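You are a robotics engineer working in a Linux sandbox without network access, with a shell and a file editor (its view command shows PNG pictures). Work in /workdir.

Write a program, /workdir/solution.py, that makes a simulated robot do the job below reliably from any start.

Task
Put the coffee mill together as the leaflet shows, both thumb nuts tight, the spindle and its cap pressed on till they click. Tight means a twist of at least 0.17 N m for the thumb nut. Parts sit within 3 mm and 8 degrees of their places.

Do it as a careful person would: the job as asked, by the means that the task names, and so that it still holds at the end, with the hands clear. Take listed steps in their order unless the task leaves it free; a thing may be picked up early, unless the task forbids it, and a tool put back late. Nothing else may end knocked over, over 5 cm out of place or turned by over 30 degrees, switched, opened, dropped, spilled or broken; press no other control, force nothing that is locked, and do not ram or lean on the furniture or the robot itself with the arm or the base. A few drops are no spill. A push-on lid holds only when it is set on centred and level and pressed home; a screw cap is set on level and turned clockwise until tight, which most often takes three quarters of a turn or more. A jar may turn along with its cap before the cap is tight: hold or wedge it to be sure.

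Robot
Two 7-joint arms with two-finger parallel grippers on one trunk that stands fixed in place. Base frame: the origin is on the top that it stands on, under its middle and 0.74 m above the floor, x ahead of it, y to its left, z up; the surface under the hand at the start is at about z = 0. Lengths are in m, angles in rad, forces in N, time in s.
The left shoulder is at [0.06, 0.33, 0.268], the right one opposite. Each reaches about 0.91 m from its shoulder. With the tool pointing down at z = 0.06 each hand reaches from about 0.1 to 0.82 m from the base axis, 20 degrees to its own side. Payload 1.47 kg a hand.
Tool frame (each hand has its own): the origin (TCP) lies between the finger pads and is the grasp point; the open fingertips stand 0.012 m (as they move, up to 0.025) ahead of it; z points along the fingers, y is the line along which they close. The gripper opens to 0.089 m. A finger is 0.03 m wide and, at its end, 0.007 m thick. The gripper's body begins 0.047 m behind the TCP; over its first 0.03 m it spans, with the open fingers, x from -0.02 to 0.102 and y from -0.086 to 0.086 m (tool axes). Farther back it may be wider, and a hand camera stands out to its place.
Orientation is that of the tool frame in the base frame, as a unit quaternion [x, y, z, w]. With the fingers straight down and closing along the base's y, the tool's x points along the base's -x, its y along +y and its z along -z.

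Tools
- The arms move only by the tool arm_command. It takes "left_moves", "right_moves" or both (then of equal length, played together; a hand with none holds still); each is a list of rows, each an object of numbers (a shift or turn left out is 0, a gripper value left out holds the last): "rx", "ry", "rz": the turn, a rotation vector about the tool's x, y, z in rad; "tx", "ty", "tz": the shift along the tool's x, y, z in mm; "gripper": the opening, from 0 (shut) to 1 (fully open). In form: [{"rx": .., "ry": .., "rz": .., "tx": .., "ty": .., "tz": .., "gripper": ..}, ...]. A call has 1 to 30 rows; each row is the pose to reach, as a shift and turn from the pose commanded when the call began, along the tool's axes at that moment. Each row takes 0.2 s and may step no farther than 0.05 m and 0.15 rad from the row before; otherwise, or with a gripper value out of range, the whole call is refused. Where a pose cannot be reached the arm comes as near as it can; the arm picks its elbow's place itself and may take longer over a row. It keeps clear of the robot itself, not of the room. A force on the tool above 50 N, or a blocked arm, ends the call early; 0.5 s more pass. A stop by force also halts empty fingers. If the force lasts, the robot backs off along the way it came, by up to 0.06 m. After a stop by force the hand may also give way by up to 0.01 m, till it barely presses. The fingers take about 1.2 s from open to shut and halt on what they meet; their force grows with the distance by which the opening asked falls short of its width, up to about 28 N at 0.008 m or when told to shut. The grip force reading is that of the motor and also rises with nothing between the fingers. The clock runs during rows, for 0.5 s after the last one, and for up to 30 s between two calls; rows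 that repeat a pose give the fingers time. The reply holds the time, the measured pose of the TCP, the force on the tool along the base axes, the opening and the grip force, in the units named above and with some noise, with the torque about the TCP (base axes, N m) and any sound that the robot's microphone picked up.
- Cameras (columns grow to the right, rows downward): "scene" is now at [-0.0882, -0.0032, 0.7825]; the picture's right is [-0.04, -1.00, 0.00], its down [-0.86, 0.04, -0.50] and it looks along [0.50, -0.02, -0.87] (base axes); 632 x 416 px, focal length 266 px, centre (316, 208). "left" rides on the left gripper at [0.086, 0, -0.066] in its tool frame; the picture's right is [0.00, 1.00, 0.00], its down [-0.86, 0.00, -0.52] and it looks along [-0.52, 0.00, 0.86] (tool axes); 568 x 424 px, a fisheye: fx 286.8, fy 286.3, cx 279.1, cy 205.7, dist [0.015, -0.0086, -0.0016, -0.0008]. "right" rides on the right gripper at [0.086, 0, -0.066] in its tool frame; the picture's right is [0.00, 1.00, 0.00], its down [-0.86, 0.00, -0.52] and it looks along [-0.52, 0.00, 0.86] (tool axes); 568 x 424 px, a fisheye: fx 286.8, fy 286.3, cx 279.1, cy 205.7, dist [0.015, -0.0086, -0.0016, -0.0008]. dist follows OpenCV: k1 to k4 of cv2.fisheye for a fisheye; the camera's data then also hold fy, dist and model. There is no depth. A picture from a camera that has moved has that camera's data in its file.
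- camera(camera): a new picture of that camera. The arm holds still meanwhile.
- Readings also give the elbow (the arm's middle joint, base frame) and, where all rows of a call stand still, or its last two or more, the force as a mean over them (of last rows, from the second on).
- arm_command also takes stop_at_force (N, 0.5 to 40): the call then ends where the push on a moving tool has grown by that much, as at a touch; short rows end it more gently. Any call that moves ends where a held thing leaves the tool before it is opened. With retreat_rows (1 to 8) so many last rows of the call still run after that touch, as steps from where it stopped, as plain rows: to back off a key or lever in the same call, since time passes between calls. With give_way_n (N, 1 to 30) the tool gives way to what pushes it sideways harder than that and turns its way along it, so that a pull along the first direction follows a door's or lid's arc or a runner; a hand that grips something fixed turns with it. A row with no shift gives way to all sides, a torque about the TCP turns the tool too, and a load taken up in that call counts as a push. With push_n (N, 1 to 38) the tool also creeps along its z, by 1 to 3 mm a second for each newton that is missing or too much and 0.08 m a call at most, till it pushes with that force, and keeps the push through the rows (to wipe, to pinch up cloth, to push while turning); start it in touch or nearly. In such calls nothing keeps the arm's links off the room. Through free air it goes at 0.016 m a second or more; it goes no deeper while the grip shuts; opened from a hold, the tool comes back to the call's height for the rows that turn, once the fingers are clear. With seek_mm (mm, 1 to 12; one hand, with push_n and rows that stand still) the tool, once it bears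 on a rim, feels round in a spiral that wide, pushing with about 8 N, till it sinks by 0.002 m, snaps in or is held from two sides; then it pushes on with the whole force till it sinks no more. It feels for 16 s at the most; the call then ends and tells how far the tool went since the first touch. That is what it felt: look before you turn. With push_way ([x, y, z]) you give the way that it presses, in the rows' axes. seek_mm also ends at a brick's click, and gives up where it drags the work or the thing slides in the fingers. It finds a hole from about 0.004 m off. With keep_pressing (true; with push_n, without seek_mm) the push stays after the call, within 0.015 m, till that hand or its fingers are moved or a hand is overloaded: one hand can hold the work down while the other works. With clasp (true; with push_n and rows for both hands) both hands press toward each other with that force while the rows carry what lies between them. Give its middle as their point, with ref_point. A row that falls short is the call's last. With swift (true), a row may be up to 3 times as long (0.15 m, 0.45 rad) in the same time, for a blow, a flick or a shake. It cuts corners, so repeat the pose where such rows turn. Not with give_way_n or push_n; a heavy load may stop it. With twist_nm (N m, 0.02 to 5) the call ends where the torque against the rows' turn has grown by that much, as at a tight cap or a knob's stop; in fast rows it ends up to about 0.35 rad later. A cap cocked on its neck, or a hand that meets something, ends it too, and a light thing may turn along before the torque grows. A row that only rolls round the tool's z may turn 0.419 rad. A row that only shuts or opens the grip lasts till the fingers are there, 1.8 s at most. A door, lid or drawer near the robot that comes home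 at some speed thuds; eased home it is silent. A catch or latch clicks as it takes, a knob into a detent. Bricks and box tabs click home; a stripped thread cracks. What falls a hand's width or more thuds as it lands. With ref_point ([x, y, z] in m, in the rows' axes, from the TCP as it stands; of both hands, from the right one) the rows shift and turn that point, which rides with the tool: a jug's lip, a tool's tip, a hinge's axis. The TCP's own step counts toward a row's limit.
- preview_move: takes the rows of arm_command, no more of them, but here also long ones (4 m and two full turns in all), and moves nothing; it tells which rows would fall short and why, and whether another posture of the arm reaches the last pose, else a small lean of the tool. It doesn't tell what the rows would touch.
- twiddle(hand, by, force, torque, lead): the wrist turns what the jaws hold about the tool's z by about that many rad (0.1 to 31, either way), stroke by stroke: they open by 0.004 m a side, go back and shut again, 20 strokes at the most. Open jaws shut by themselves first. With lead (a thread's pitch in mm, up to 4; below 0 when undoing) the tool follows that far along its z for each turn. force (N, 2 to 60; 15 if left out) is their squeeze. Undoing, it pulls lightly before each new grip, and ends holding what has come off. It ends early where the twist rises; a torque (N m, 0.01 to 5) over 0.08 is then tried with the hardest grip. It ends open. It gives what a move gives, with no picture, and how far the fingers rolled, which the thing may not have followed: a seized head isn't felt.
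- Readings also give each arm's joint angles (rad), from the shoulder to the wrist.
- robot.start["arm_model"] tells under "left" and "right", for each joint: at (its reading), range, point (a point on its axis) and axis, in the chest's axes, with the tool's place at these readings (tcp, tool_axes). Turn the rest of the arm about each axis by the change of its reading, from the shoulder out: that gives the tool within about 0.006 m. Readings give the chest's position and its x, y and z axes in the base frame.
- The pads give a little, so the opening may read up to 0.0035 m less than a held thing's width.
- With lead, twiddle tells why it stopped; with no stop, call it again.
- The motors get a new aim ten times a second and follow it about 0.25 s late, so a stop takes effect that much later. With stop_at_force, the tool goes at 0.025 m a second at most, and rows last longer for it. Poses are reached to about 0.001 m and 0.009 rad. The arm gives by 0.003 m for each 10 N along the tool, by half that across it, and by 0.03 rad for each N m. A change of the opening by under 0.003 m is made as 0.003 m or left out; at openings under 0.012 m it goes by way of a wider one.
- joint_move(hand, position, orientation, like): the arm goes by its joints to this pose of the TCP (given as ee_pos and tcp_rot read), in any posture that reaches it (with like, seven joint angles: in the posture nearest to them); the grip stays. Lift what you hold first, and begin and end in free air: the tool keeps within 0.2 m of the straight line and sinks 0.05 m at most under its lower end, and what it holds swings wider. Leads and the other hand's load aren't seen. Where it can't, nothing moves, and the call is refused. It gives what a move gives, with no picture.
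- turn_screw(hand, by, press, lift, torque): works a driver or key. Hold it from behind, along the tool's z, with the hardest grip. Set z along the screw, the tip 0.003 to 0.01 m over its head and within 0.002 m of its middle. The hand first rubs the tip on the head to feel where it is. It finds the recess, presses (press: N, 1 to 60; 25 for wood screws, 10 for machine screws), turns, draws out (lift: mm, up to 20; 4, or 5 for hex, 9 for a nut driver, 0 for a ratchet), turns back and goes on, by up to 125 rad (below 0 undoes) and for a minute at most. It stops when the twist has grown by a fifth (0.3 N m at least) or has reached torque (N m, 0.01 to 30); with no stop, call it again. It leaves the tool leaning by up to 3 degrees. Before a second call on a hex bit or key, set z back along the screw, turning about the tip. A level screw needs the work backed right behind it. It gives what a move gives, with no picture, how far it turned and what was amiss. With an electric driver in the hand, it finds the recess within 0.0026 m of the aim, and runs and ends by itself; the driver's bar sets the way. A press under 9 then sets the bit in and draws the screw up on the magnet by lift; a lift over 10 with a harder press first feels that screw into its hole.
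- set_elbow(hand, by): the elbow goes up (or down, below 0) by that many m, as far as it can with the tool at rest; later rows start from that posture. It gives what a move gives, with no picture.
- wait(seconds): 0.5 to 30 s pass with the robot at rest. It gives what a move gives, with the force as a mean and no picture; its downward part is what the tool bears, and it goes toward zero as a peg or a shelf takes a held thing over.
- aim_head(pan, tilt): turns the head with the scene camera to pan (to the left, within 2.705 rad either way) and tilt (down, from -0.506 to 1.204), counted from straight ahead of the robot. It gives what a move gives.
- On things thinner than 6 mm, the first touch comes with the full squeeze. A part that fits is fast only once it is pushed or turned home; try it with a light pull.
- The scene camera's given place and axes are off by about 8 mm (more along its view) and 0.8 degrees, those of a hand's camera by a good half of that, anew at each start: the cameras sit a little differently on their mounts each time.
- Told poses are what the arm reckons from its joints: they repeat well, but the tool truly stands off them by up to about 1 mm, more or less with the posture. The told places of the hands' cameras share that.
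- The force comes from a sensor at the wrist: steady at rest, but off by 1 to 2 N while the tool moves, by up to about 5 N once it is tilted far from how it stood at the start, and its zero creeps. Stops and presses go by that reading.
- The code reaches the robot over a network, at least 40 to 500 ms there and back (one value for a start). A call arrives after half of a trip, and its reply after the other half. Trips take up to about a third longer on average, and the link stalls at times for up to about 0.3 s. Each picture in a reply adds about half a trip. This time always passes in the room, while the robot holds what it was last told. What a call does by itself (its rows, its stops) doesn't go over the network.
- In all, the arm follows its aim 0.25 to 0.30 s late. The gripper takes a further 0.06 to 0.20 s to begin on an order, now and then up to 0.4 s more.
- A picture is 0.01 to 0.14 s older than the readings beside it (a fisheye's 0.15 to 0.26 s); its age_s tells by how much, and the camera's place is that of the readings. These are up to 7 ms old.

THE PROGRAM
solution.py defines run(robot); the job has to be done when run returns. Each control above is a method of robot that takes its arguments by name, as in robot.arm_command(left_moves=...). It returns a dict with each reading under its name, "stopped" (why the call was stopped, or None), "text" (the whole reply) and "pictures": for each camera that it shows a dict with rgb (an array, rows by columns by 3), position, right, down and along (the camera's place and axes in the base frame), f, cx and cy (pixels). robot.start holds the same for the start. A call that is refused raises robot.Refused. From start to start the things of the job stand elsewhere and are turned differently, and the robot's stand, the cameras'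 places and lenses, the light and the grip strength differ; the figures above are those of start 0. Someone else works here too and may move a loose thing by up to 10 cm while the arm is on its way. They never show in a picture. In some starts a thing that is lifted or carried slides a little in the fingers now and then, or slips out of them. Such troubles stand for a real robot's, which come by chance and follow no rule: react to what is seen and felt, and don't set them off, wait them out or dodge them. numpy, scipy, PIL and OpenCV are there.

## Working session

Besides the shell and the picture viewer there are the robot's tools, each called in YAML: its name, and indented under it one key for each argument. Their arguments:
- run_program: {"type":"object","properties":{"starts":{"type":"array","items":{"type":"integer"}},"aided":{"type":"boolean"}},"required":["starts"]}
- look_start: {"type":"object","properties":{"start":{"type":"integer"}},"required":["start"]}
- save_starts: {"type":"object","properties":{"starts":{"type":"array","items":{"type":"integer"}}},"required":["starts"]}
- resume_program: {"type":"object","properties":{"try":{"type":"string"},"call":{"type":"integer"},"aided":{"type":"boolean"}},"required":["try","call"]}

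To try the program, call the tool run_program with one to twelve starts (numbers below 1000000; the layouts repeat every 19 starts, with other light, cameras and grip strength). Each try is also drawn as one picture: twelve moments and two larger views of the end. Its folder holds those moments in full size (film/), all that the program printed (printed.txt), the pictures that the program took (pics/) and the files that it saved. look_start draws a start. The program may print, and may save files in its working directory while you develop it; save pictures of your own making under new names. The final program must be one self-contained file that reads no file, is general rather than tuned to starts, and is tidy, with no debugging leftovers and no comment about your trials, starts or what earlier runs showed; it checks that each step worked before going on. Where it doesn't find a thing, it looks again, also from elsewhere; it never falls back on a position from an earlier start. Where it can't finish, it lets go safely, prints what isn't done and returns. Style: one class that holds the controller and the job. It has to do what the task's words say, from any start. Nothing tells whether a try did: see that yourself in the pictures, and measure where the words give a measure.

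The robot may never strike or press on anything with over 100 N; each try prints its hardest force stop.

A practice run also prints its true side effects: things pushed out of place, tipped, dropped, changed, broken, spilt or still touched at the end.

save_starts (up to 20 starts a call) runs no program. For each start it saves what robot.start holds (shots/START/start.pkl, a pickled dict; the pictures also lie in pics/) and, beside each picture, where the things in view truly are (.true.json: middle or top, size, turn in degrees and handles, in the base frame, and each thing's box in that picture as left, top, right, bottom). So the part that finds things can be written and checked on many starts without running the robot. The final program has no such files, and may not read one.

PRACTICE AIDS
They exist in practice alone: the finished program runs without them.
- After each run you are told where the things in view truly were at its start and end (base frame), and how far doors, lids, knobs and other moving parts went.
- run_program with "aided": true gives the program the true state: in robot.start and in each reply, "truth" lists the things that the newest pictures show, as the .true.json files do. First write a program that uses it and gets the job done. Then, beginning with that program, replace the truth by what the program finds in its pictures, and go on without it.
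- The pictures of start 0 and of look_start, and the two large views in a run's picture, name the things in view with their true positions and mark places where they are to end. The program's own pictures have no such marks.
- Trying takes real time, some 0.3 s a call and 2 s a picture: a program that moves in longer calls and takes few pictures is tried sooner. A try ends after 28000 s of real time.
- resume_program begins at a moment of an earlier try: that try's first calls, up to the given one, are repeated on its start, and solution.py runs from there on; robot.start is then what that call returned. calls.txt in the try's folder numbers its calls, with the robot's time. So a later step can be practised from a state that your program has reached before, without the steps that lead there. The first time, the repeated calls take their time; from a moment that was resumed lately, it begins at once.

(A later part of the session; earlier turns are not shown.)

run_program:
  starts: [107,108,109,110,111,112,113,114]
  aided: true

```text
start 107: the program ran to its end; ended at 340 s after 171 calls; force stops 0; side effects: none; picture: runs/032_start107/film.png
truly, at the start (base frame, m): coffee mill case middle [0.22, 0.1, 0.072], turned -90.0 degrees; grounds box middle [0.243, 0.226, 0.027], turned -73.0 degrees; cone burr middle [0.272, 0.417, 0.02], turned 88.0 degrees; ring burr middle [0.375, 0.527, 0.012], turned 91.0 degrees; burr spring middle [0.247, 0.3, 0.019], turned 138.0 degrees; thrust washer middle [0.21, 0.35, 0.018], turned -90.0 degrees; copper hopper middle [-0.003, 0.219, 0.025], turned 115.0 degrees; bridge bar middle [0.36, -0.1, 0.02], turned -90.0 degrees; grind collar middle [0.19, -0.001, 0.009], turned 64.0 degrees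; crank arm middle [0.207, -0.249, 0.021], turned 167.0 degrees; crank grip middle [0.236, -0.337, 0.018], turned 52.0 degrees; mill spindle middle [0.36, 0.265, 0.063], turned -90.0 degrees; thumb nut middle [0.106, -0.217, 0.007], turned 145.0 degrees; thumb nut middle [0.449, -0.182, 0.007], turned 158.0 degrees; spindle cap middle [0.247, -0.193, 0.016], turned 162.0 degrees; coffee mill leaflet middle [0.514, 0.089, 0.133], turned -89.0 degrees
truly, at the end (base frame, m): coffee mill case middle [0.22, 0.1, 0.072], turned -90.0 degrees; grounds box middle [0.201, 0.1, 0.031], turned -90.0 degrees; cone burr middle [0.272, 0.417, 0.02], turned 88.0 degrees; ring burr middle [0.375, 0.527, 0.012], turned 91.0 degrees; burr spring middle [0.247, 0.3, 0.019], turned 138.0 degrees; thrust washer middle [0.21, 0.35, 0.018], turned -90.0 degrees; copper hopper middle [-0.003, 0.219, 0.025], turned 115.0 degrees; bridge bar middle [0.36, -0.1, 0.02], turned -90.0 degrees; grind collar middle [0.19, -0.001, 0.009], turned 64.0 degrees; crank arm middle [0.207, -0.249, 0.021], turned 167.0 degrees; crank grip middle [0.236, -0.337, 0.018], turned 52.0 degrees; mill spindle middle [0.22, 0.1, 0.115], turned -139.0 degrees; thumb nut middle [0.106, -0.217, 0.007], turned 145.0 degrees; thumb nut middle [0.449, -0.182, 0.007], turned 158.0 degrees; spindle cap middle [0.247, -0.193, 0.016], turned 162.0 degrees; coffee mill leaflet middle [0.514, 0.089, 0.133], turned -89.0 degrees
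stopped todo ['cone'] cpu 63 troubles 0 pokes 1 pops 0 thuds 0

start 108: the program ran to its end; ended at 296 s after 142 calls; force stops 0; side effects: none; picture: runs/032_start108/film.png
truly, at the start (base frame, m): coffee mill case middle [0.316, -0.064, 0.072], turned 6.0 degrees; grounds box middle [0.289, 0.109, 0.027], turned 122.0 degrees; cone burr middle [0.441, 0.102, 0.02], turned -91.0 degrees; ring burr middle [0.437, 0.231, 0.02], turned 73.0 degrees; burr spring middle [0.389, 0.189, 0.019], turned -166.0 degrees; thrust washer middle [0.282, 0.204, 0.018], turned -84.0 degrees; copper hopper middle [0.479, 0.316, 0.029], turned 4.0 degrees; bridge bar middle [0.46, -0.25, 0.02], turned -90.0 degrees; grind collar middle [0.301, -0.488, 0.009], turned 37.0 degrees; crank arm middle [0.21, -0.343, 0.013], turned 136.0 degrees; crank grip middle [0.285, -0.207, 0.026], turned -162.0 degrees; mill spindle middle [0.44, 0.135, 0.063], turned -84.0 degrees; thumb nut middle [0.612, -0.357, 0.007], turned 11.0 degrees; thumb nut middle [0.111, -0.186, 0.007], turned 122.0 degrees; spindle cap middle [0.402, -0.345, 0.016], turned 4.0 degrees; blue crank board middle [0.38, -0.295, 0.01], turned -90.0 degrees
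truly, at the end (base frame, m): coffee mill case middle [0.316, -0.064, 0.072], turned 6.0 degrees; grounds box middle [0.317, -0.084, 0.031], turned 6.0 degrees; cone burr middle [0.44, 0.102, 0.02], turned -92.0 degrees; ring burr middle [0.437, 0.231, 0.02], turned 72.0 degrees; burr spring middle [0.389, 0.189, 0.019], turned -166.0 degrees; thrust washer middle [0.282, 0.205, 0.018], turned -84.0 degrees; copper hopper middle [0.479, 0.316, 0.029], turned 4.0 degrees; bridge bar middle [0.46, -0.25, 0.02], turned -90.0 degrees; grind collar middle [0.301, -0.488, 0.009], turned 37.0 degrees; crank arm middle [0.21, -0.343, 0.013], turned 136.0 degrees; crank grip middle [0.386, -0.275, 0.026], turned -147.0 degrees; mill spindle middle [0.316, -0.064, 0.115], turned -39.0 degrees; thumb nut middle [0.612, -0.357, 0.007], turned 11.0 degrees; thumb nut middle [0.111, -0.186, 0.007], turned 122.0 degrees; spindle cap middle [0.402, -0.345, 0.016], turned 4.0 degrees; blue crank board middle [0.38, -0.295, 0.01], turned -90.0 degrees
stopped todo ['cone'] cpu 51 troubles 0 pokes 1 pops 0 thuds 0

start 109: the program ran to its end; ended at 602 s after 319 calls; force stops 0; side effects: none; picture: runs/032_start109/film.png
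truly, at the start (base frame, m): coffee mill case middle [0.294, -0.012, 0.072], turned 162.0 degrees; grounds box middle [0.214, 0.343, 0.024], turned 177.0 degrees; cone burr middle [0.421, 0.414, 0.012], turned 116.0 degrees; ring burr middle [0.213, 0.119, 0.018], turned -67.0 degrees; burr spring middle [0.339, 0.226, 0.019], turned -95.0 degrees; thrust washer middle [0.264, 0.233, 0.018], turned -95.0 degrees; copper hopper middle [0.328, 0.423, 0.025], turned -101.0 degrees; bridge bar middle [0.46, -0.2, 0.02], turned -90.0 degrees; grind collar middle [0.475, -0.419, 0.009], turned 107.0 degrees; crank arm middle [0.54, -0.372, 0.013], turned -58.0 degrees; crank grip middle [0.442, -0.05, 0.018], turned 19.0 degrees; mill spindle middle [0.406, 0.134, 0.063], turned -95.0 degrees; thumb nut middle [0.136, -0.145, 0.007], turned 87.0 degrees; thumb nut middle [0.135, -0.253, 0.007], turned 86.0 degrees; spindle cap middle [0.346, -0.249, 0.016], turned -113.0 degrees; blue burr board middle [0.334, 0.221, 0.017], turned -95.0 degrees
truly, at the end (base frame, m): coffee mill case middle [0.294, -0.012, 0.072], turned 162.0 degrees; grounds box middle [0.3, 0.005, 0.031], turned 162.0 degrees; cone burr middle [0.421, 0.414, 0.012], turned 116.0 degrees; ring burr middle [0.213, 0.119, 0.018], turned -67.0 degrees; burr spring middle [0.339, 0.226, 0.019], turned -95.0 degrees; thrust washer middle [0.264, 0.233, 0.018], turned -95.0 degrees; copper hopper middle [0.328, 0.423, 0.025], turned -101.0 degrees; bridge bar middle [0.46, -0.2, 0.02], turned -90.0 degrees; grind collar middle [0.475, -0.419, 0.009], turned 107.0 degrees; crank arm middle [0.54, -0.372, 0.013], turned -58.0 degrees; crank grip middle [0.442, -0.05, 0.018], turned 19.0 degrees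; mill spindle middle [0.294, -0.012, 0.115], turned -139.0 degrees; thumb nut middle [0.136, -0.145, 0.007], turned 87.0 degrees; thumb nut middle [0.135, -0.253, 0.007], turned 86.0 degrees; spindle cap middle [0.346, -0.249, 0.016], turned -113.0 degrees; blue burr board middle [0.333, 0.221, 0.017], turned -95.0 degrees
stopped todo ['cone'] cpu 151 troubles 5 pokes 7 pops 0 thuds 0

start 110: the program ran to its end; ended at 342 s after 177 calls; force stops 0; side effects: none; picture: runs/032_start110/film.png
truly, at the start (base frame, m): coffee mill case middle [0.178, 0.004, 0.072], turned -159.0 degrees; grounds box middle [0.507, 0.287, 0.019], turned 27.0 degrees; cone burr middle [0.304, 0.051, 0.012], turned 65.0 degrees; ring burr middle [0.191, 0.453, 0.012], turned 70.0 degrees; burr spring middle [0.273, 0.221, 0.019], turned -24.0 degrees; thrust washer middle [0.21, 0.25, 0.018], turned -90.0 degrees; copper hopper middle [0.154, 0.14, 0.03], turned 100.0 degrees; bridge bar middle [0.36, -0.2, 0.02], turned -90.0 degrees; grind collar middle [0.366, -0.111, 0.014], turned -94.0 degrees; crank arm middle [0.149, -0.139, 0.018], turned 41.0 degrees; crank grip middle [0.357, -0.066, 0.018], turned 160.0 degrees; mill spindle middle [0.36, 0.165, 0.063], turned -90.0 degrees; thumb nut middle [0.425, -0.316, 0.007], turned 116.0 degrees; thumb nut middle [0.24, -0.417, 0.007], turned 149.0 degrees; spindle cap middle [0.245, -0.217, 0.016], turned -90.0 degrees; coffee mill leaflet middle [0.512, -0.021, 0.133], turned -93.0 degrees
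truly, at the end (base frame, m): coffee mill case middle [0.178, 0.004, 0.072], turned -159.0 degrees; grounds box middle [0.17, 0.023, 0.031], turned -159.0 degrees; cone burr middle [0.304, 0.051, 0.012], turned 65.0 degrees; ring burr middle [0.191, 0.453, 0.012], turned 70.0 degrees; burr spring middle [0.273, 0.221, 0.019], turned -24.0 degrees; thrust washer middle [0.21, 0.25, 0.018], turned -90.0 degrees; copper hopper middle [0.306, -0.506, 0.025], turned 33.0 degrees; bridge bar middle [0.36, -0.2, 0.02], turned -90.0 degrees; grind collar middle [0.366, -0.111, 0.014], turned -94.0 degrees; crank arm middle [0.149, -0.139, 0.018], turned 41.0 degrees; crank grip middle [0.357, -0.066, 0.018], turned 160.0 degrees; mill spindle middle [0.178, 0.004, 0.115], turned 175.0 degrees; thumb nut middle [0.425, -0.316, 0.007], turned 116.0 degrees; thumb nut middle [0.24, -0.417, 0.007], turned 149.0 degrees; spindle cap middle [0.245, -0.217, 0.016], turned -90.0 degrees; blue crank board middle [0.28, -0.245, 0.01], turned -90.0 degrees
stopped todo ['cone'] cpu 89 troubles 1 pokes 1 pops 0 thuds 0

start 111: the program ran to its end; ended at 916 s after 399 calls; force stops 0; side effects: none; picture: runs/032_start111/film.png
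truly, at the start (base frame, m): coffee mill case middle [0.242, 0.0, 0.072], turned -173.0 degrees; grounds box middle [0.224, 0.442, 0.019], turned 77.0 degrees; cone burr middle [0.386, 0.281, 0.02], turned -147.0 degrees; ring burr middle [0.417, 0.349, 0.02], turned -14.0 degrees; burr spring middle [0.304, 0.216, 0.019], turned 134.0 degrees; thrust washer middle [0.26, 0.25, 0.018], turned -90.0 degrees; copper hopper middle [0.078, 0.16, 0.025], turned 4.0 degrees; bridge bar middle [0.41, -0.2, 0.02], turned -90.0 degrees; grind collar middle [0.492, -0.25, 0.009], turned -40.0 degrees; crank arm middle [0.25, -0.245, 0.021], turned 1.0 degrees; crank grip middle [0.296, -0.343, 0.026], turned 21.0 degrees; mill spindle middle [0.41, 0.165, 0.063], turned -90.0 degrees; thumb nut middle [0.301, -0.195, 0.015], turned -119.0 degrees; thumb nut middle [0.402, -0.067, 0.007], turned -2.0 degrees; spindle cap middle [0.308, -0.284, 0.016], turned -163.0 degrees; coffee mill leaflet middle [0.554, 0.022, 0.133], turned -89.0 degrees
truly, at the end (base frame, m): coffee mill case middle [0.242, 0.0, 0.072], turned -173.0 degrees; grounds box middle [0.239, 0.02, 0.031], turned -173.0 degrees; cone burr middle [0.386, 0.281, 0.02], turned -147.0 degrees; ring burr middle [0.417, 0.349, 0.02], turned -14.0 degrees; burr spring middle [0.304, 0.216, 0.019], turned 134.0 degrees; thrust washer middle [0.26, 0.25, 0.018], turned -90.0 degrees; copper hopper middle [0.078, 0.16, 0.025], turned 4.0 degrees; bridge bar middle [0.41, -0.2, 0.02], turned -90.0 degrees; grind collar middle [0.492, -0.25, 0.009], turned -40.0 degrees; crank arm middle [0.25, -0.245, 0.021], turned 1.0 degrees; crank grip middle [0.296, -0.343, 0.026], turned 21.0 degrees; mill spindle middle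 [0.242, 0.0, 0.115], turned -129.0 degrees; thumb nut middle [0.301, -0.195, 0.015], turned -119.0 degrees; thumb nut middle [0.402, -0.067, 0.007], turned -2.0 degrees; spindle cap middle [0.308, -0.284, 0.016], turned -163.0 degrees; coffee mill leaflet middle [0.554, 0.022, 0.133], turned -89.0 degrees
stopped todo ['cone'] cpu 129 troubles 5 pokes 4 pops 0 thuds 0

start 112: the program ran to its end; ended at 394 s after 205 calls; force stops 0; side effects: mill spindle is still touched; picture: runs/032_start112/film.png
truly, at the start (base frame, m): coffee mill case middle [0.344, 0.034, 0.072], turned -85.0 degrees; grounds box middle [0.387, 0.161, 0.026], turned -84.0 degrees; cone burr middle [0.312, 0.373, 0.02], turned 102.0 degrees; ring burr middle [0.459, 0.425, 0.019], turned -133.0 degrees; burr spring middle [0.356, 0.28, 0.019], turned -64.0 degrees; thrust washer middle [0.31, 0.3, 0.018], turned -90.0 degrees; copper hopper middle [0.184, 0.19, 0.025], turned -82.0 degrees; bridge bar middle [0.46, -0.15, 0.02], turned -90.0 degrees; grind collar middle [0.218, -0.106, 0.009], turned 44.0 degrees; crank arm middle [0.462, -0.029, 0.017], turned 61.0 degrees; crank grip middle [0.26, -0.061, 0.012], turned -36.0 degrees; mill spindle middle [0.46, 0.215, 0.063], turned -90.0 degrees; thumb nut middle [0.229, -0.369, 0.007], turned -64.0 degrees; thumb nut middle [0.152, -0.086, 0.007], turned 50.0 degrees; spindle cap middle [0.398, -0.24, 0.016], turned 11.0 degrees; blue burr board middle [0.38, 0.295, 0.017], turned -90.0 degrees
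truly, at the end (base frame, m): coffee mill case middle [0.344, 0.034, 0.072], turned -85.0 degrees; grounds box middle [0.324, 0.031, 0.031], turned -85.0 degrees; cone burr middle [0.312, 0.373, 0.02], turned 102.0 degrees; ring burr middle [0.459, 0.425, 0.019], turned -133.0 degrees; burr spring middle [0.356, 0.28, 0.019], turned -64.0 degrees; thrust washer middle [0.31, 0.3, 0.018], turned -90.0 degrees; copper hopper middle [0.184, 0.19, 0.025], turned -82.0 degrees; bridge bar middle [0.46, -0.15, 0.02], turned -90.0 degrees; grind collar middle [0.218, -0.106, 0.009], turned 44.0 degrees; crank arm middle [0.462, -0.029, 0.017], turned 61.0 degrees; crank grip middle [0.26, -0.061, 0.012], turned -36.0 degrees; mill spindle middle [0.349, 0.033, 0.116], turned 26.0 degrees; thumb nut middle [0.229, -0.369, 0.007], turned -64.0 degrees; thumb nut middle [0.152, -0.086, 0.007], turned 50.0 degrees; spindle cap middle [0.398, -0.24, 0.016], turned 11.0 degrees; coffee mill leaflet middle [0.618, 0.039, 0.133], turned -90.0 degrees
stopped todo ['cone'] cpu 111 troubles 1 pokes 1 pops 0 thuds 0

start 113: the program ran to its end; ended at 1672 s after 748 calls; force stops 0; side effects: none; picture: runs/032_start113/film.png
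truly, at the start (base frame, m): coffee mill case middle [0.31, 0.032, 0.072], turned 176.0 degrees; grounds box middle [0.16, 0.165, 0.019], turned -76.0 degrees; cone burr middle [0.438, 0.374, 0.02], turned 47.0 degrees; ring burr middle [0.582, 0.324, 0.012], turned 132.0 degrees; burr spring middle [0.348, 0.318, 0.019], turned -19.0 degrees; thrust washer middle [0.31, 0.3, 0.018], turned -90.0 degrees; copper hopper middle [0.552, 0.467, 0.025], turned 47.0 degrees; bridge bar middle [0.451, -0.143, 0.02], turned -89.0 degrees; grind collar middle [0.176, -0.343, 0.009], turned 147.0 degrees; crank arm middle [0.333, -0.141, 0.021], turned -93.0 degrees; crank grip middle [0.138, -0.225, 0.018], turned 137.0 degrees; mill spindle middle [0.46, 0.215, 0.063], turned -90.0 degrees; thumb nut middle [0.406, -0.357, 0.007], turned 91.0 degrees; thumb nut middle [0.549, -0.358, 0.007], turned 144.0 degrees; spindle cap middle [0.374, -0.15, 0.016], turned 84.0 degrees; blue burr board middle [0.38, 0.295, 0.017], turned -90.0 degrees
truly, at the end (base frame, m): coffee mill case middle [0.31, 0.032, 0.072], turned 176.0 degrees; cone burr middle [0.467, 0.42, 0.02], turned 45.0 degrees; ring burr middle [0.582, 0.324, 0.012], turned 132.0 degrees; burr spring middle [0.375, 0.367, 0.019], turned -21.0 degrees; thrust washer middle [0.337, 0.351, 0.018], turned -92.0 degrees; copper hopper middle [0.552, 0.467, 0.025], turned 47.0 degrees; bridge bar middle [0.451, -0.143, 0.02], turned -89.0 degrees; grind collar middle [0.176, -0.343, 0.009], turned 147.0 degrees; crank arm middle [0.333, -0.141, 0.021], turned -93.0 degrees; crank grip middle [0.138, -0.225, 0.018], turned 137.0 degrees; mill spindle middle [0.518, 0.267, 0.004], turned -2.0 degrees; thumb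 nut middle [0.406, -0.357, 0.007], turned 91.0 degrees; thumb nut middle [0.549, -0.358, 0.007], turned 144.0 degrees; spindle cap middle [0.374, -0.15, 0.016], turned 84.0 degrees
ended todo ['spindle'] cpu 646 troubles 19 pokes 0 pops 0 thuds 0

start 114: the program ran to its end; ended at 545 s after 284 calls; force stops 0; side effects: none; picture: runs/032_start114/film.png
truly, at the start (base frame, m): coffee mill case middle [0.284, -0.033, 0.072], turned -100.0 degrees; grounds box middle [0.286, 0.11, 0.027], turned -116.0 degrees; cone burr middle [0.441, 0.22, 0.02], turned 150.0 degrees; ring burr middle [0.452, 0.311, 0.02], turned 108.0 degrees; burr spring middle [0.394, 0.229, 0.019], turned -29.0 degrees; thrust washer middle [0.31, 0.2, 0.018], turned -90.0 degrees; copper hopper middle [0.18, 0.239, 0.025], turned -135.0 degrees; bridge bar middle [0.46, -0.25, 0.02], turned -90.0 degrees; grind collar middle [0.461, -0.463, 0.009], turned 127.0 degrees; crank arm middle [0.47, -0.373, 0.021], turned 89.0 degrees; crank grip middle [0.224, -0.293, 0.018], turned 90.0 degrees; mill spindle middle [0.46, 0.115, 0.063], turned -90.0 degrees; thumb nut middle [0.632, -0.347, 0.007], turned 39.0 degrees; thumb nut middle [0.35, -0.366, 0.015], turned 177.0 degrees; spindle cap middle [0.358, -0.281, 0.016], turned -89.0 degrees; blue burr board middle [0.38, 0.195, 0.017], turned -90.0 degrees
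truly, at the end (base frame, m): coffee mill case middle [0.284, -0.033, 0.072], turned -100.0 degrees; grounds box middle [0.264, -0.029, 0.031], turned -100.0 degrees; cone burr middle [0.441, 0.22, 0.02], turned 150.0 degrees; ring burr middle [0.452, 0.311, 0.02], turned 108.0 degrees; burr spring middle [0.394, 0.229, 0.019], turned -29.0 degrees; thrust washer middle [0.31, 0.2, 0.018], turned -90.0 degrees; copper hopper middle [0.178, 0.24, 0.025], turned -133.0 degrees; bridge bar middle [0.46, -0.25, 0.02], turned -90.0 degrees; grind collar middle [0.461, -0.463, 0.009], turned 127.0 degrees; crank arm middle [0.47, -0.373, 0.021], turned 89.0 degrees; crank grip middle [0.224, -0.293, 0.018], turned 90.0 degrees; mill spindle middle [0.284, -0.033, 0.115], turned 69.0 degrees; thumb nut middle [0.35, -0.366, 0.015], turned 177.0 degrees; spindle cap middle [0.358, -0.281, 0.016], turned -89.0 degrees; blue burr board middle [0.38, 0.195, 0.017], turned -90.0 degrees; coffee mill leaflet middle [0.6, -0.05, 0.133], turned -90.0 degrees
stopped todo ['cone'] cpu 96 troubles 5 pokes 5 pops 0 thuds 0
```

```bash
cd /workdir; for n in 107 108 109 110 111 112 114; do echo "== $n"; awk '/checkpoint spindle/{f=1} f' runs/032_start$n/log.txt | grep -v -E '^[0-9]+ (t=|camera)' | cut -c1-190 | grep -v "^  case\|^  again"; done
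```

```text
== 107
--- checkpoint spindle after call 130 t 280.8
  plan spindle | spindle spindle left 0 81.5 0.5
  located spindle [-0.48 -0.31 -0.  ] 0.52 0.72
  grasp off [-0.02  0.12 -0.53] opening 8.0 8
    TRUE hold spindle [-0.77 -0.2  -0.25] tilt 0 0.3 
    TRUE hold spindle [-0.76 -0.2  12.65] tilt 0 0.4 SLID
  in hand [ 0.58  0.19 -0.19 -0.12  0.  ] [  4.85   0.58 -13.7   -4.06  -0.  ] 0.12 0.09
  poke [0. 0.] [ 0.1  -0.21] 13.8 [ 0.68 -0.23  0.3 ] False
  socket True [-0.19  0.05  0.6 ] [ 0.4 -0.2 -0.9]
  pressed 18 False [ 0.2  3.4 14.3]
  socket True [0.11 0.8  2.1 ] [ 0.6 -0.4 -0.3]
  seated [ 0.01  0.15  0.15 -0.01  0.  ] 0.39 122
  pressed 22 True [ 0.8 -0.3  0.2]
  on top 0.2403286767357713
--- checkpoint cone after call 171 t 339.9
== 108
--- checkpoint spindle after call 114 t 251.9
  plan spindle | spindle spindle left 0 81.5 0.4
  located spindle [-0.15  0.35 -0.  ] 0.75 0.6
  grasp off [-0.07  0.43  0.27] opening 7.9 8
    TRUE hold spindle [-0.61 -0.08 -0.25] tilt 0 0.3 
    TRUE hold spindle [-1.11  0.59  9.65] tilt 0 0.1 SLID
  in hand [ 0.1  -0.06  0.11 -0.05  0.  ] [  4.63  -0.08 -10.12  -2.47  -0.  ] 0.13 -0.07
  poke [0. 0.] [-0.28  0.08] 10.9 [0.03 0.09 0.6 ] False
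  socket True [-0.13 -1.65 -0.99] [-0.2  0.1  0. ]
  pressed 18 True [-0.9  2.6  0.6]
  seated [ 0.14 -0.11 -0.26  0.18  0.  ] 0.63 120
--- checkpoint cone after call 142 t 295.4
== 109
--- checkpoint spindle after call 258 t 527.4
  plan spindle | spindle spindle left 0 81.5 0.4
  located spindle [ 0.2   0.47 -0.  ] 0.79 0.75
  grasp off [ 0.49 -0.08 -0.43] opening 8.0 8
    TRUE hold spindle [ 0.7  -0.07 -0.25] tilt 0 0.5 
    TRUE hold spindle [0.34 0.54 4.75] tilt 1 0.3 SLID
  in hand [ 0.14 -0.97 -0.06  0.03  0.  ] [ 6.24 -0.96 -5.38 -3.85  0.  ] 0.05 -0.07
  poke [0. 0.] [0.25 0.4 ] 16.3 [-0.07 -0.44 -0.3 ] False
  socket False [ 0.11  3.86 -0.  ] [-0.1  0.5 -0.3]
  poke [-0.6 -0.2] [-0.32  0.21] 14.9 [ 0.22 -0.35 -0.3 ] False
  socket False [0.14 3.95 0.51] [-0.1  0.4 -0.3]
  poke [-1.2  0. ] [-1.71  0.29] 15.8 [ 0.22 -0.35 -0.6 ] False
  socket False [-0.27  3.98  0.11] [-0.1  0.2 -0.2]
  poke [-0.6 -0.6] [-0.51  0.15] 14.9 [-0.  -0.  -0.4] False
  socket False [-0.72  4.01 -0.23] [ 0.   0.4 -0.4]
  poke [-0.6 -0.8] [-1.27 -0.73] 15.1 [ 0.09 -0.29 -0.2 ] False
  socket False [-0.15  4.14  0.23] [-0.1  0.5 -0.4]
  poke [-0.2 -0.8] [-0.11 -1.08] 15.4 [-0.35  0.1   0.6 ] False
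  socket False [-0.17  4.58 -0.71] [ 0.2  0.7 -0.4]
  poke [-0.8 -0.4] [-1.3   0.32] 6.1 [ 0.15 -0.48  0.8 ] False
  socket True [-0.11 -1.65 -0.3 ] [-0.1  0.4 -0.3]
  pressed 18 True [-2.5  4.7 13.9]
  seated [-0.09  0.15 -0.23 -0.16  0.  ] 0.47 119
--- checkpoint cone after call 316 t 601.6
== 110
--- checkpoint spindle after call 125 t 262.6
  plan spindle | spindle spindle left 0 81.5 0.4
  located spindle [ 1.12  1.76 -0.  ] 0.8 0.67
  grasp off [ 0.49 -0.07 -0.23] opening 8.0 8
    TRUE hold spindle [-0.55 -0.59 -0.25] tilt 0 0.4 
Trouble at 280 s, with the spindle: TEST DROP of the spindle.
  known [('collar', 0.87, 18), ('crank', 0.86, 8), ('grip', 0.66, 0), ('hopper', 0.0, 0), ('spindle', 0.78, 99)] missing []
  inspected [('spindle', 0.5, 85), ('spindle', 0.13, 0), ('spindle', 0.3, 0), ('spindle', 0.81, 89)]
    TRUE spindle [0.337, 0.122, 0.012] tilt 90 | believed [[337.7, 121.8, 12.1]]
  plan spindle | spindle spindle left 45 73.5 2.7
  located spindle [-0.18 -0.03 -0.17] 1.01 0.81
  grasp off [ 0.35 -0.3  -0.15] opening 8.0 8
    TRUE hold spindle [ 1.11 -0.18  0.51] tilt 90 90.9 
    TRUE hold spindle [ 0.69 -1.08  0.54] tilt 1 0.3 
  in hand [-1.01 -0.64 -0.26 -0.    0.  ] [-0.23 -0.6   0.28 -1.51 -0.  ] 0.01 -0.03
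  poke [0. 0.] [ 0.12 -0.31] 1.8 [0.28 0.78 0.6 ] False
  pressed 18 True [-1.7  2.9 -0.6]
  seated [-0.05  0.24 -0.35  0.05 -0.  ] 0.46 116
--- checkpoint cone after call 177 t 341.5
== 111
--- checkpoint spindle after call 94 t 226.6
  plan spindle | spindle spindle left 0 81.5 0.4
  located spindle [ 0.38  0.73 -0.  ] 0.57 0.59
  grasp off [-0.26 -0.17  0.17] opening 8.0 8
    TRUE hold spindle [-0.28 -0.08 -0.25] tilt 0 0.2 
Trouble at 248 s, with the spindle: TEST DROP of the spindle.
  known [] missing ['spindle']
  known [('spindle', 0.62, 0)] missing []
  inspected [('spindle', 0.25, 0), ('spindle', 0.16, 0), ('spindle', 0.0, 0), ('spindle', 0.0, 90)]
    TRUE spindle [0.4, 0.164, 0.089] tilt 0 | believed []
  known [('spindle', np.float64(0.56), 104)] missing []
  inspected [('spindle', np.float64(0.33), 76), ('spindle', np.float64(0.43), 0), ('spindle', 0.0, 0), ('spindle', np.float64(0.37), 90)]
    TRUE spindle [0.4, 0.164, 0.089] tilt 0 | believed []
  known [] missing ['spindle']
  known [] missing ['spindle']
  known [] missing ['spindle']
  known [] missing ['spindle']
Trouble at 552 s, with the spindle: the spindle was not found.
  known [] missing ['spindle']
  known [] missing ['spindle']
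  known [('spindle', 0.54, 92)] missing []
  inspected [('spindle', 0.49, 90), ('spindle', 0.54, 0), ('spindle', 0.13, 0), ('spindle', 0.44, 90)]
    TRUE spindle [0.4, 0.164, 0.089] tilt 0 | believed [[407.7, 164.5, 62.7]]
  plan spindle | spindle spindle left 0 81.5 0.4
  located spindle [-0.91  0.66  0.  ] 0.31 0.54
  grasp off [ 0.68  0.15 -0.73] opening 8.0 8
    TRUE hold spindle [ -1.99   0.31 -26.26] tilt 1 0.3 SLID
    TRUE hold spindle [ -2.26  -0.53 -26.86] tilt 1 0.1 SLID
  in hand [-0.88  0.12  0.09  0.14  0.  ] [-18.67  -0.13   4.36  12.45   0.  ] 0.34 0.25
  poke [0. 0.] [ 0.15 -0.23] -4.3 [ 1.37 -0.95 -1.5 ] False
  pressed 18 False [1.5 0.9 0.8]
  socket False [ 0.44  4.37 -0.19] [ 1.5  0.9 -1.8]
Trouble at 779 s, with the spindle: the spindle would not go on.
    TRUE hold spindle [ -2.4    0.18 -25.63] tilt 1 0.1 SLID
  in hand [-0.79 -0.03 -0.08  0.18  0.  ] [-16.13  -0.07   8.42  10.96   0.  ] 0.44 0.25
  poke [0. 0.] [ 0.5  -0.55] -4.2 [-0.43 -1.56 -1.9 ] False
  pressed 18 False [1.4 0.6 1. ]
  socket False [ 0.08  3.7  -0.52] [ 1.6  0.9 -1.8]
Trouble at 801 s, with the spindle: the spindle would not go on.
    TRUE hold spindle [ -1.66  -0.41 -26.85] tilt 1 0.0 SLID
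  in hand [ 0.01 -0.22 -0.02 -0.03 -0.  ] [-12.57   0.15   6.45   8.02  -0.  ] 0.24 0.18
  poke [0. 0.] [ 0.02 -0.18] -3.6 [ 1.76  0.38 -1.9 ] False
  pressed 18 False [ 1.5  0.5 -1.7]
  socket False [ 0.28  4.27 -0.9 ] [ 1.6  0.5 -2. ]
Trouble at 824 s, with the spindle: the spindle would not go on.
  inspected [('spindle', 0.8, 0), ('spindle', 0.05, 0), ('spindle', 0.8, 0), ('spindle', 0.19, 81)]
    TRUE spindle [0.134, -0.148, 0.055] tilt 0 | believed [[134.5, -148.3, 54.7]]
  plan spindle | spindle spindle left 0 81.5 0.8
  located spindle [-0.24  0.27 -0.  ] 0.87 0.8
  grasp off [0.33 0.13 0.17] opening 8.0 8
    TRUE hold spindle [-0.54  0.08 -0.25] tilt 0 0.6 
    TRUE hold spindle [-0.37  0.03  0.35] tilt 0 0.1 
  in hand [-0.51  0.02  0.22 -0.11  0.  ] [-0.7  -0.05 -0.09 -0.48  0.  ] 0.01 0.01
  poke [0. 0.] [ 0.07 -0.44] 1.6 [ 1.39 -1.26 -0.7 ] False
  pressed 18 True [ 1.3  2.5 -2.3]
  seated [ 0.46 -0.15  0.04  0.02  0.  ] 0.41 119
--- checkpoint cone after call 399 t 915.4
== 112
--- checkpoint spindle after call 137 t 277.4
  plan spindle | spindle spindle left 0 81.5 0.4
  located spindle [ 0.11  0.97 -0.  ] 0.52 0.6
  grasp off [ 0.53  0.08 -0.43] opening 8.0 8
    TRUE hold spindle [ 0.28 -0.55 -0.25] tilt 0 0.3 
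Trouble at 300 s, with the spindle: TEST DROP of the spindle.
  known [('ring', 0.99, 3), ('crank', 0.75, 4), ('spindle', 0.84, 80)] missing ['grip']
  inspected [('spindle', 0.53, 83), ('spindle', 0.13, 0), ('spindle', 0.5, 0), ('spindle', 0.83, 85)]
    TRUE spindle [0.454, 0.14, 0.009] tilt 95 | believed [[455.7, 139.5, 8.8]]
  plan spindle | spindle spindle left 35 55.0 3.0
  located spindle [-0.07 -0.   -0.01] 1.14 0.83
  grasp off [ 0.96  0.27 -0.43] opening 8.0 8
    TRUE hold spindle [ 1.57  0.06 -0.21] tilt 95 96.3 
    TRUE hold spindle [ 1.17 -0.24 -0.26] tilt 1 0.1 
  in hand [-0.38 -0.3   0.09  0.28  0.  ] [-4.59 -0.1  -2.33  0.16 -0.  ] -0.05 -0.08
  poke [0. 0.] [-0.01 -0.18] 1.7 [0.95 0.33 0.8 ] False
  pressed 18 False [ 0.4 -0.4 12.1]
  socket True [ 0.39 -2.23  2.16] [-1.6 -1.1  0.3]
  seated [-0.38  0.32  0.46 -0.57 -0.  ] 0.39 117
  pressed 22 False [-2.9  1.6 19.9]
  pressed 32 False [-10.5   7.3  46.6]
  on top 0.5414288412307826
--- checkpoint cone after call 205 t 393.7
== 114
--- checkpoint spindle after call 95 t 196.1
  plan spindle | spindle spindle left 0 81.5 0.4
  located spindle [-0.28  0.12 -0.  ] 0.79 0.64
  grasp off [ 0.43 -0.13  0.47] opening 8.0 8
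    TRUE hold spindle [-0.19  0.24 -0.25] tilt 0 0.1 
Trouble at 215 s, with the spindle: TEST DROP of the spindle.
  known [('crank', 0.8, 0)] missing []
  inspected [('spindle', 0.45, 0), ('spindle', 0.49, 0), ('spindle', 0.61, 0), ('spindle', 0.36, 88)]
    TRUE spindle [0.465, 0.106, 0.089] tilt 0 | believed [[464.6, 106.2, 62.7]]
  plan spindle | spindle spindle left 0 81.5 0.4
  located spindle [-0.82  1.08 -0.  ] 0.61 0.61
  grasp off [ 0.42 -0.62  0.07] opening 8.0 8
    TRUE hold spindle [ -9.31   0.26 -26.23] tilt 8 0.1 SLID
    TRUE hold spindle [ -9.1    0.15 -25.75] tilt 8 0.0 SLID
  in hand [-0.27  0.75  0.02  0.08 -0.  ] [-17.48   0.69   3.77  12.82  -0.  ] 0.37 0.26
  poke [0. 0.] [-0.24 -0.18] -3.9 [ 0.2   0.04 -0.5 ] False
  pressed 18 False [-0.5  0.2  0.8]
  socket False [-0.23  3.7   0.1 ] [ 0.1  0.  -0.5]
Trouble at 283 s, with the spindle: the spindle would not go on.
    TRUE hold spindle [ -8.88  -0.18 -25.55] tilt 8 0.1 SLID
  in hand [-0.26  0.5   0.08 -0.03  0.  ] [-19.81   0.49   0.34  13.24   0.  ] 0.41 0.23
  poke [0. 0.] [0.07 0.28] -3.4 [-0.18 -0.08 -0.5 ] False
  pressed 18 False [ 0.   0.  -0.5]
  socket False [-0.07  4.34 -0.31] [ 0.   0.3 -0.4]
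Trouble at 306 s, with the spindle: the spindle would not go on.
    TRUE hold spindle [ -8.74   0.82 -25.63] tilt 8 0.1 SLID
  in hand [-0.5   0.41  0.15  0.   -0.  ] [-14.59   0.36   7.87   9.36   0.  ] 0.4 0.22
  poke [0. 0.] [-0.65 -0.31] -4.3 [-0.09 -0.04 -0.3 ] False
  pressed 18 False [-0.1  0.2 -0.4]
  socket False [-0.7   4.41 -0.58] [-0.2  0.3 -0.3]
Trouble at 324 s, with the spindle: the spindle would not go on.
  inspected [('spindle', 0.04, 0), ('spindle', 0.3, 0), ('spindle', 0.24, 0), ('spindle', 0.45, 90)]
    TRUE spindle [0.24, 0.169, 0.004] tilt 90 | believed []
  known [('crank', 0.8, 0), ('spindle', np.float64(0.58), 102)] missing []
  inspected [('spindle', np.float64(0.3), 75), ('spindle', np.float64(-0.03), 0), ('spindle', np.float64(0.38), 0), ('spindle', np.float64(0.44), 86)]
    TRUE spindle [0.24, 0.169, 0.004] tilt 90 | believed []
  known [('crank', 0.8, 0), ('spindle', np.float64(0.65), 107)] missing []
  inspected [('spindle', np.float64(-0.01), 70), ('spindle', np.float64(0.27), 0), ('spindle', np.float64(-0.1), 0), ('spindle', np.float64(0.67), 90)]
    TRUE spindle [0.24, 0.169, 0.004] tilt 90 | believed [[238.6, 169.3, 3.8]]
  plan spindle | spindle spindle right 90 76.0 4.7
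  located spindle [-2.41 -0.72 -0.59] 0.9 0.67
Trouble at 435 s, with the spindle: something is in the way of the spindle.
  known [('crank', 0.8, 0), ('spindle', np.float64(0.67), 91)] missing []
  inspected [('spindle', np.float64(0.69), 90), ('spindle', np.float64(0.3), 0), ('spindle', np.float64(-0.02), 0), ('spindle', np.float64(0.71), 90)]
    TRUE spindle [0.24, 0.169, 0.004] tilt 90 | believed [[238.5, 168.9, 3.8]]
  plan spindle | spindle spindle right -90 76.0 5.2
  located spindle [ 1.19  0.93 -1.78] 1.14 0.71
  grasp off [-0.47 -0.2  -1.28] opening 8.0 8
    TRUE hold spindle [ 1.06 -0.12 -1.69] tilt 90 90.8 
    TRUE hold spindle [ 0.1   0.25 -2.14] tilt 179 0.1 
  in hand [-0.6  -0.13 -0.23  0.11 -0.  ] [ 1.2  -0.04 -3.91  2.02 -0.  ] 0.01 0.0
  poke [0. 0.] [ 0.   -0.15] 10.5 [-0.55  0.81  0.1 ] False
  socket False [ 0.22  3.72 -0.35] [ 0.3 -0.2 -0.3]
  poke [-1.  0.] [-0.74  0.02] 8.3 [ 0.3   0.56 -0.8 ] False
  socket True [ 0.2  -1.57 -0.29] [-1.   0.3  0.5]
  seated [ 0.13 -0.18  0.08  0.14  0.  ] 0.32 121
  pressed 22 True [-3.8 -4.1 20.7]
  on top 0.5423510833084606
--- checkpoint cone after call 284 t 544.6
```

```bash
cd /workdir && awk '/checkpoint spindle/{f=1} f' runs/032_start113/log.txt | grep -v -E '^[0-9]+ (t=|camera)' | cut -c1-190 | grep -v "^  case\|^  again" | head -90
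```

```text
--- checkpoint spindle after call 233 t 523.8
  plan spindle | spindle spindle left 0 81.5 0.4
  located spindle [-0.34  1.83  0.  ] 0.57 0.62
  grasp off [0.   0.11 0.27] opening 8.2 8
    TRUE hold spindle [ 0.76  0.33 -0.25] tilt 0 0.3 
Trouble at 543 s, with the spindle: TEST DROP of the spindle.
  known [('hopper', 0.64, 0), ('spindle', 0.63, 73)] missing []
  inspected [('spindle', 0.44, 72), ('spindle', 0.1, 0), ('spindle', -0.06, 0), ('spindle', 0.8, 88)]
    TRUE spindle [0.499, 0.263, 0.004] tilt 90 | believed [[494.2, 264.9, 5.3]]
  dragged [  4.34 -24.62   0.  ] [  5.01 -24.37  -2.84]
  inspected [('spindle', 0.0, 92), ('spindle', 0.2, 0), ('spindle', 0.0, 0), ('spindle', 0.0, 0)]
    TRUE spindle [0.503, 0.261, 0.004] tilt 90 | believed []
  known [('hopper', 0.64, 0), ('cone', 0.77, 0), ('washer', 0.77, 44), ('spindle', np.float64(0.66), 0), ('spring', 0.65, 32)] missing []
  inspected [('spindle', np.float64(0.24), 0), ('spindle', np.float64(0.08), 0), ('spindle', np.float64(0.26), 0), ('spindle', np.float64(0.68), 90)]
    TRUE spindle [0.503, 0.261, 0.004] tilt 90 | believed [[501.8, 260.2, 3.8]]
Trouble at 669 s, with the spindle: no grip was found for the spindle.
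  inspected [('spindle', np.float64(0.43), 90), ('spindle', np.float64(0.12), 0), ('spindle', np.float64(0.21), 0), ('spindle', np.float64(0.43), 90)]
    TRUE spindle [0.503, 0.261, 0.004] tilt 90 | believed []
  known [('hopper', 0.64, 0), ('cone', 0.77, 0), ('washer', 0.77, 44), ('spring', 0.65, 32)] missing ['spindle']
  known [('hopper', 0.64, 0), ('cone', 0.77, 0), ('washer', 0.77, 44), ('spring', 0.65, 32)] missing ['spindle']
  known [('hopper', 0.64, 0), ('cone', 0.77, 0), ('washer', 0.77, 44), ('spring', 0.65, 32), ('spindle', np.float64(0.62), 90)] missing []
  inspected [('spindle', np.float64(0.73), 90), ('spindle', np.float64(0.14), 0), ('spindle', np.float64(0.19), 0), ('spindle', np.float64(0.2), 90)]
    TRUE spindle [0.503, 0.261, 0.004] tilt 90 | believed [[504.2, 306.5, 3.8]]
  plan spindle | spindle spindle left -90 76.0 5.2
  located spindle [0.   0.24 0.05] 0.52 0.73
Trouble at 846 s, with the spindle: something is in the way of the spindle.
  known [('hopper', 0.64, 0), ('cone', 0.77, 0), ('washer', 0.77, 44), ('spring', 0.65, 32), ('spindle', np.float64(0.73), 90)] missing []
  inspected [('spindle', np.float64(0.72), 90), ('spindle', np.float64(0.13), 0), ('spindle', np.float64(0.13), 0), ('spindle', np.float64(0.43), 90)]
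    TRUE spindle [0.503, 0.261, 0.004] tilt 90 | believed [[504.3, 307.0, 3.8]]
  plan spindle | spindle spindle left 90 76.0 5.2
  located spindle [ 0.   -0.11  0.04] 0.49 0.72
Trouble at 906 s, with the spindle: something is in the way of the spindle.
  known [('hopper', 0.64, 0), ('cone', 0.77, 0), ('washer', 0.77, 44), ('spring', 0.65, 32), ('spindle', np.float64(0.72), 90)] missing []
  inspected [('spindle', np.float64(0.71), 90), ('spindle', np.float64(0.11), 0), ('spindle', np.float64(0.11), 0), ('spindle', np.float64(0.35), 90)]
    TRUE spindle [0.503, 0.261, 0.004] tilt 90 | believed [[504.6, 307.3, 3.8]]
  plan spindle | spindle spindle left -90 76.0 5.1
  located spindle [0.   0.15 0.24] 0.54 0.71
Trouble at 960 s, with the spindle: something is in the way of the spindle.
  known [('hopper', 0.64, 0), ('cone', 0.77, 0), ('washer', 0.77, 44), ('spring', 0.65, 32), ('spindle', np.float64(0.71), 90)] missing []
  inspected [('spindle', np.float64(0.71), 90), ('spindle', np.float64(0.14), 0), ('spindle', np.float64(0.16), 0), ('spindle', np.float64(0.42), 90)]
    TRUE spindle [0.503, 0.261, 0.004] tilt 90 | believed [[504.6, 308.9, 3.8]]
  plan spindle | spindle spindle left 78 73.5 5.2
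  located spindle [0.   0.08 0.56] 0.54 0.71
Trouble at 1020 s, with the spindle: something is in the way of the spindle.
  known [('hopper', 0.64, 0), ('cone', 0.77, 0), ('washer', 0.77, 44), ('spring', 0.65, 32), ('spindle', np.float64(0.71), 90)] missing []
  inspected [('spindle', np.float64(0.71), 90), ('spindle', np.float64(0.12), 0), ('spindle', np.float64(0.13), 0), ('spindle', np.float64(0.37), 90)]
    TRUE spindle [0.503, 0.261, 0.004] tilt 90 | believed [[504.5, 309.0, 3.8]]
  plan spindle | spindle None left 104 78.0 7.5
  located spindle [ 0.   -1.53  0.1 ] 0.68 0.71
Trouble at 1082 s, with the spindle: something is in the way of the spindle.
  known [('hopper', 0.64, 0), ('cone', 0.77, 0), ('washer', 0.77, 44), ('spring', 0.65, 32), ('spindle', np.float64(0.71), 90)] missing []
  inspected [('spindle', np.float64(0.71), 90), ('spindle', np.float64(0.12), 0), ('spindle', np.float64(0.12), 0), ('spindle', np.float64(0.35), 90)]
    TRUE spindle [0.503, 0.261, 0.004] tilt 90 | believed [[504.5, 308.7, 3.8]]
  dragged [25.65 70.48  0.  ] [25.53 71.4  -2.27]
  inspected [('spindle', np.float64(-0.02), 90), ('spindle', np.float64(0.2), 0), ('spindle', np.float64(0.21), 0), ('spindle', np.float64(0.61), 90)]
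    TRUE spindle [0.513, 0.266, 0.004] tilt 90 | believed [[515.0, 343.4, 3.8]]
  plan spindle | spindle spindle left 90 76.0 4.5
  located spindle [-0.    1.14  0.32] 0.64 0.61
Trouble at 1195 s, with the spindle: something is in the way of the spindle.
  known [('hopper', 0.64, 0), ('cone', 0.77, 0), ('spindle', np.float64(0.61), 90), ('washer', 0.88, 0), ('spring', 0.77, 42)] missing []
  inspected [('spindle', np.float64(0.67), 90), ('spindle', np.float64(0.23), 0), ('spindle', np.float64(-0.15), 0), ('spindle', np.float64(0.72), 90)]
    TRUE spindle [0.513, 0.266, 0.004] tilt 90 | believed [[514.1, 338.0, 3.8]]
  plan spindle | spindle spindle left -90 76.0 4.5
  located spindle [ 0.   -1.43  0.28] 0.72 0.72
Trouble at 1236 s, with the spindle: something is in the way of the spindle.
  known [('hopper', 0.64, 0), ('cone', 0.77, 0), ('washer', 0.88, 0), ('spring', 0.77, 42), ('spindle', np.float64(0.72), 90)] missing []
  inspected [('spindle', np.float64(0.7), 90), ('spindle', np.float64(0.22), 0), ('spindle', np.float64(-0.2), 0), ('spindle', np.float64(0.72), 90)]
    TRUE spindle [0.513, 0.266, 0.004] tilt 90 | believed [[513.9, 328.5, 3.8]]
  plan spindle | spindle spindle left -90 76.0 4.5
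  located spindle [ 0.   -2.24  0.25] 0.76 0.72
Trouble at 1284 s, with the spindle: something is in the way of the spindle.
  known [('hopper', 0.64, 0), ('washer', 0.88, 0), ('spring', 0.77, 42), ('spindle', np.float64(0.72), 90)] missing ['cone']
  inspected [('spindle', np.float64(0.71), 90), ('spindle', np.float64(0.25), 0), ('spindle', np.float64(0.03), 0), ('spindle', np.float64(0.6), 90)]
    TRUE spindle [0.513, 0.266, 0.004] tilt 90 | believed [[513.6, 328.0, 3.8]]
  plan spindle | spindle spindle left -90 76.0 4.5
  located spindle [ 0.   -2.45  0.78] 0.78 0.71
Trouble at 1339 s, with the spindle: something is in the way of the spindle.
  known [('hopper', 0.64, 0), ('washer', 0.88, 0), ('spring', 0.77, 42), ('spindle', np.float64(0.71), 90)] missing ['cone']
  inspected [('spindle', np.float64(0.72), 90), ('spindle', np.float64(0.24), 0), ('spindle', np.float64(0.06), 0), ('spindle', np.float64(0.74), 90)]
    TRUE spindle [0.513, 0.266, 0.004] tilt 90 | believed [[513.7, 322.2, 3.8]]
  plan spindle | spindle spindle left 90 76.0 4.5
  located spindle [ 0.   -1.65  0.01] 0.72 0.74
Trouble at 1399 s, with the spindle: something is in the way of the spindle.
  known [('hopper', 0.64, 0), ('washer', 0.88, 0), ('spring', 0.77, 42), ('spindle', np.float64(0.74), 90)] missing ['cone']
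  inspected [('spindle', np.float64(0.73), 90), ('spindle', np.float64(0.24), 0), ('spindle', np.float64(-0.02), 0), ('spindle', np.float64(0.64), 90)]
    TRUE spindle [0.513, 0.266, 0.004] tilt 90 | believed [[513.3, 323.5, 3.8]]
  dragged [ 8.68 49.24  0.  ] [ 9.35 49.64  0.23]
  inspected [('spindle', np.float64(0.48), 90), ('spindle', np.float64(0.39), 0), ('spindle', np.float64(0.16), 0), ('spindle', np.float64(0.59), 90)]
    TRUE spindle [0.518, 0.267, 0.004] tilt 90 | believed [[520.3, 335.7, 3.8]]
  plan spindle | spindle spindle left -90 76.0 4.4
```

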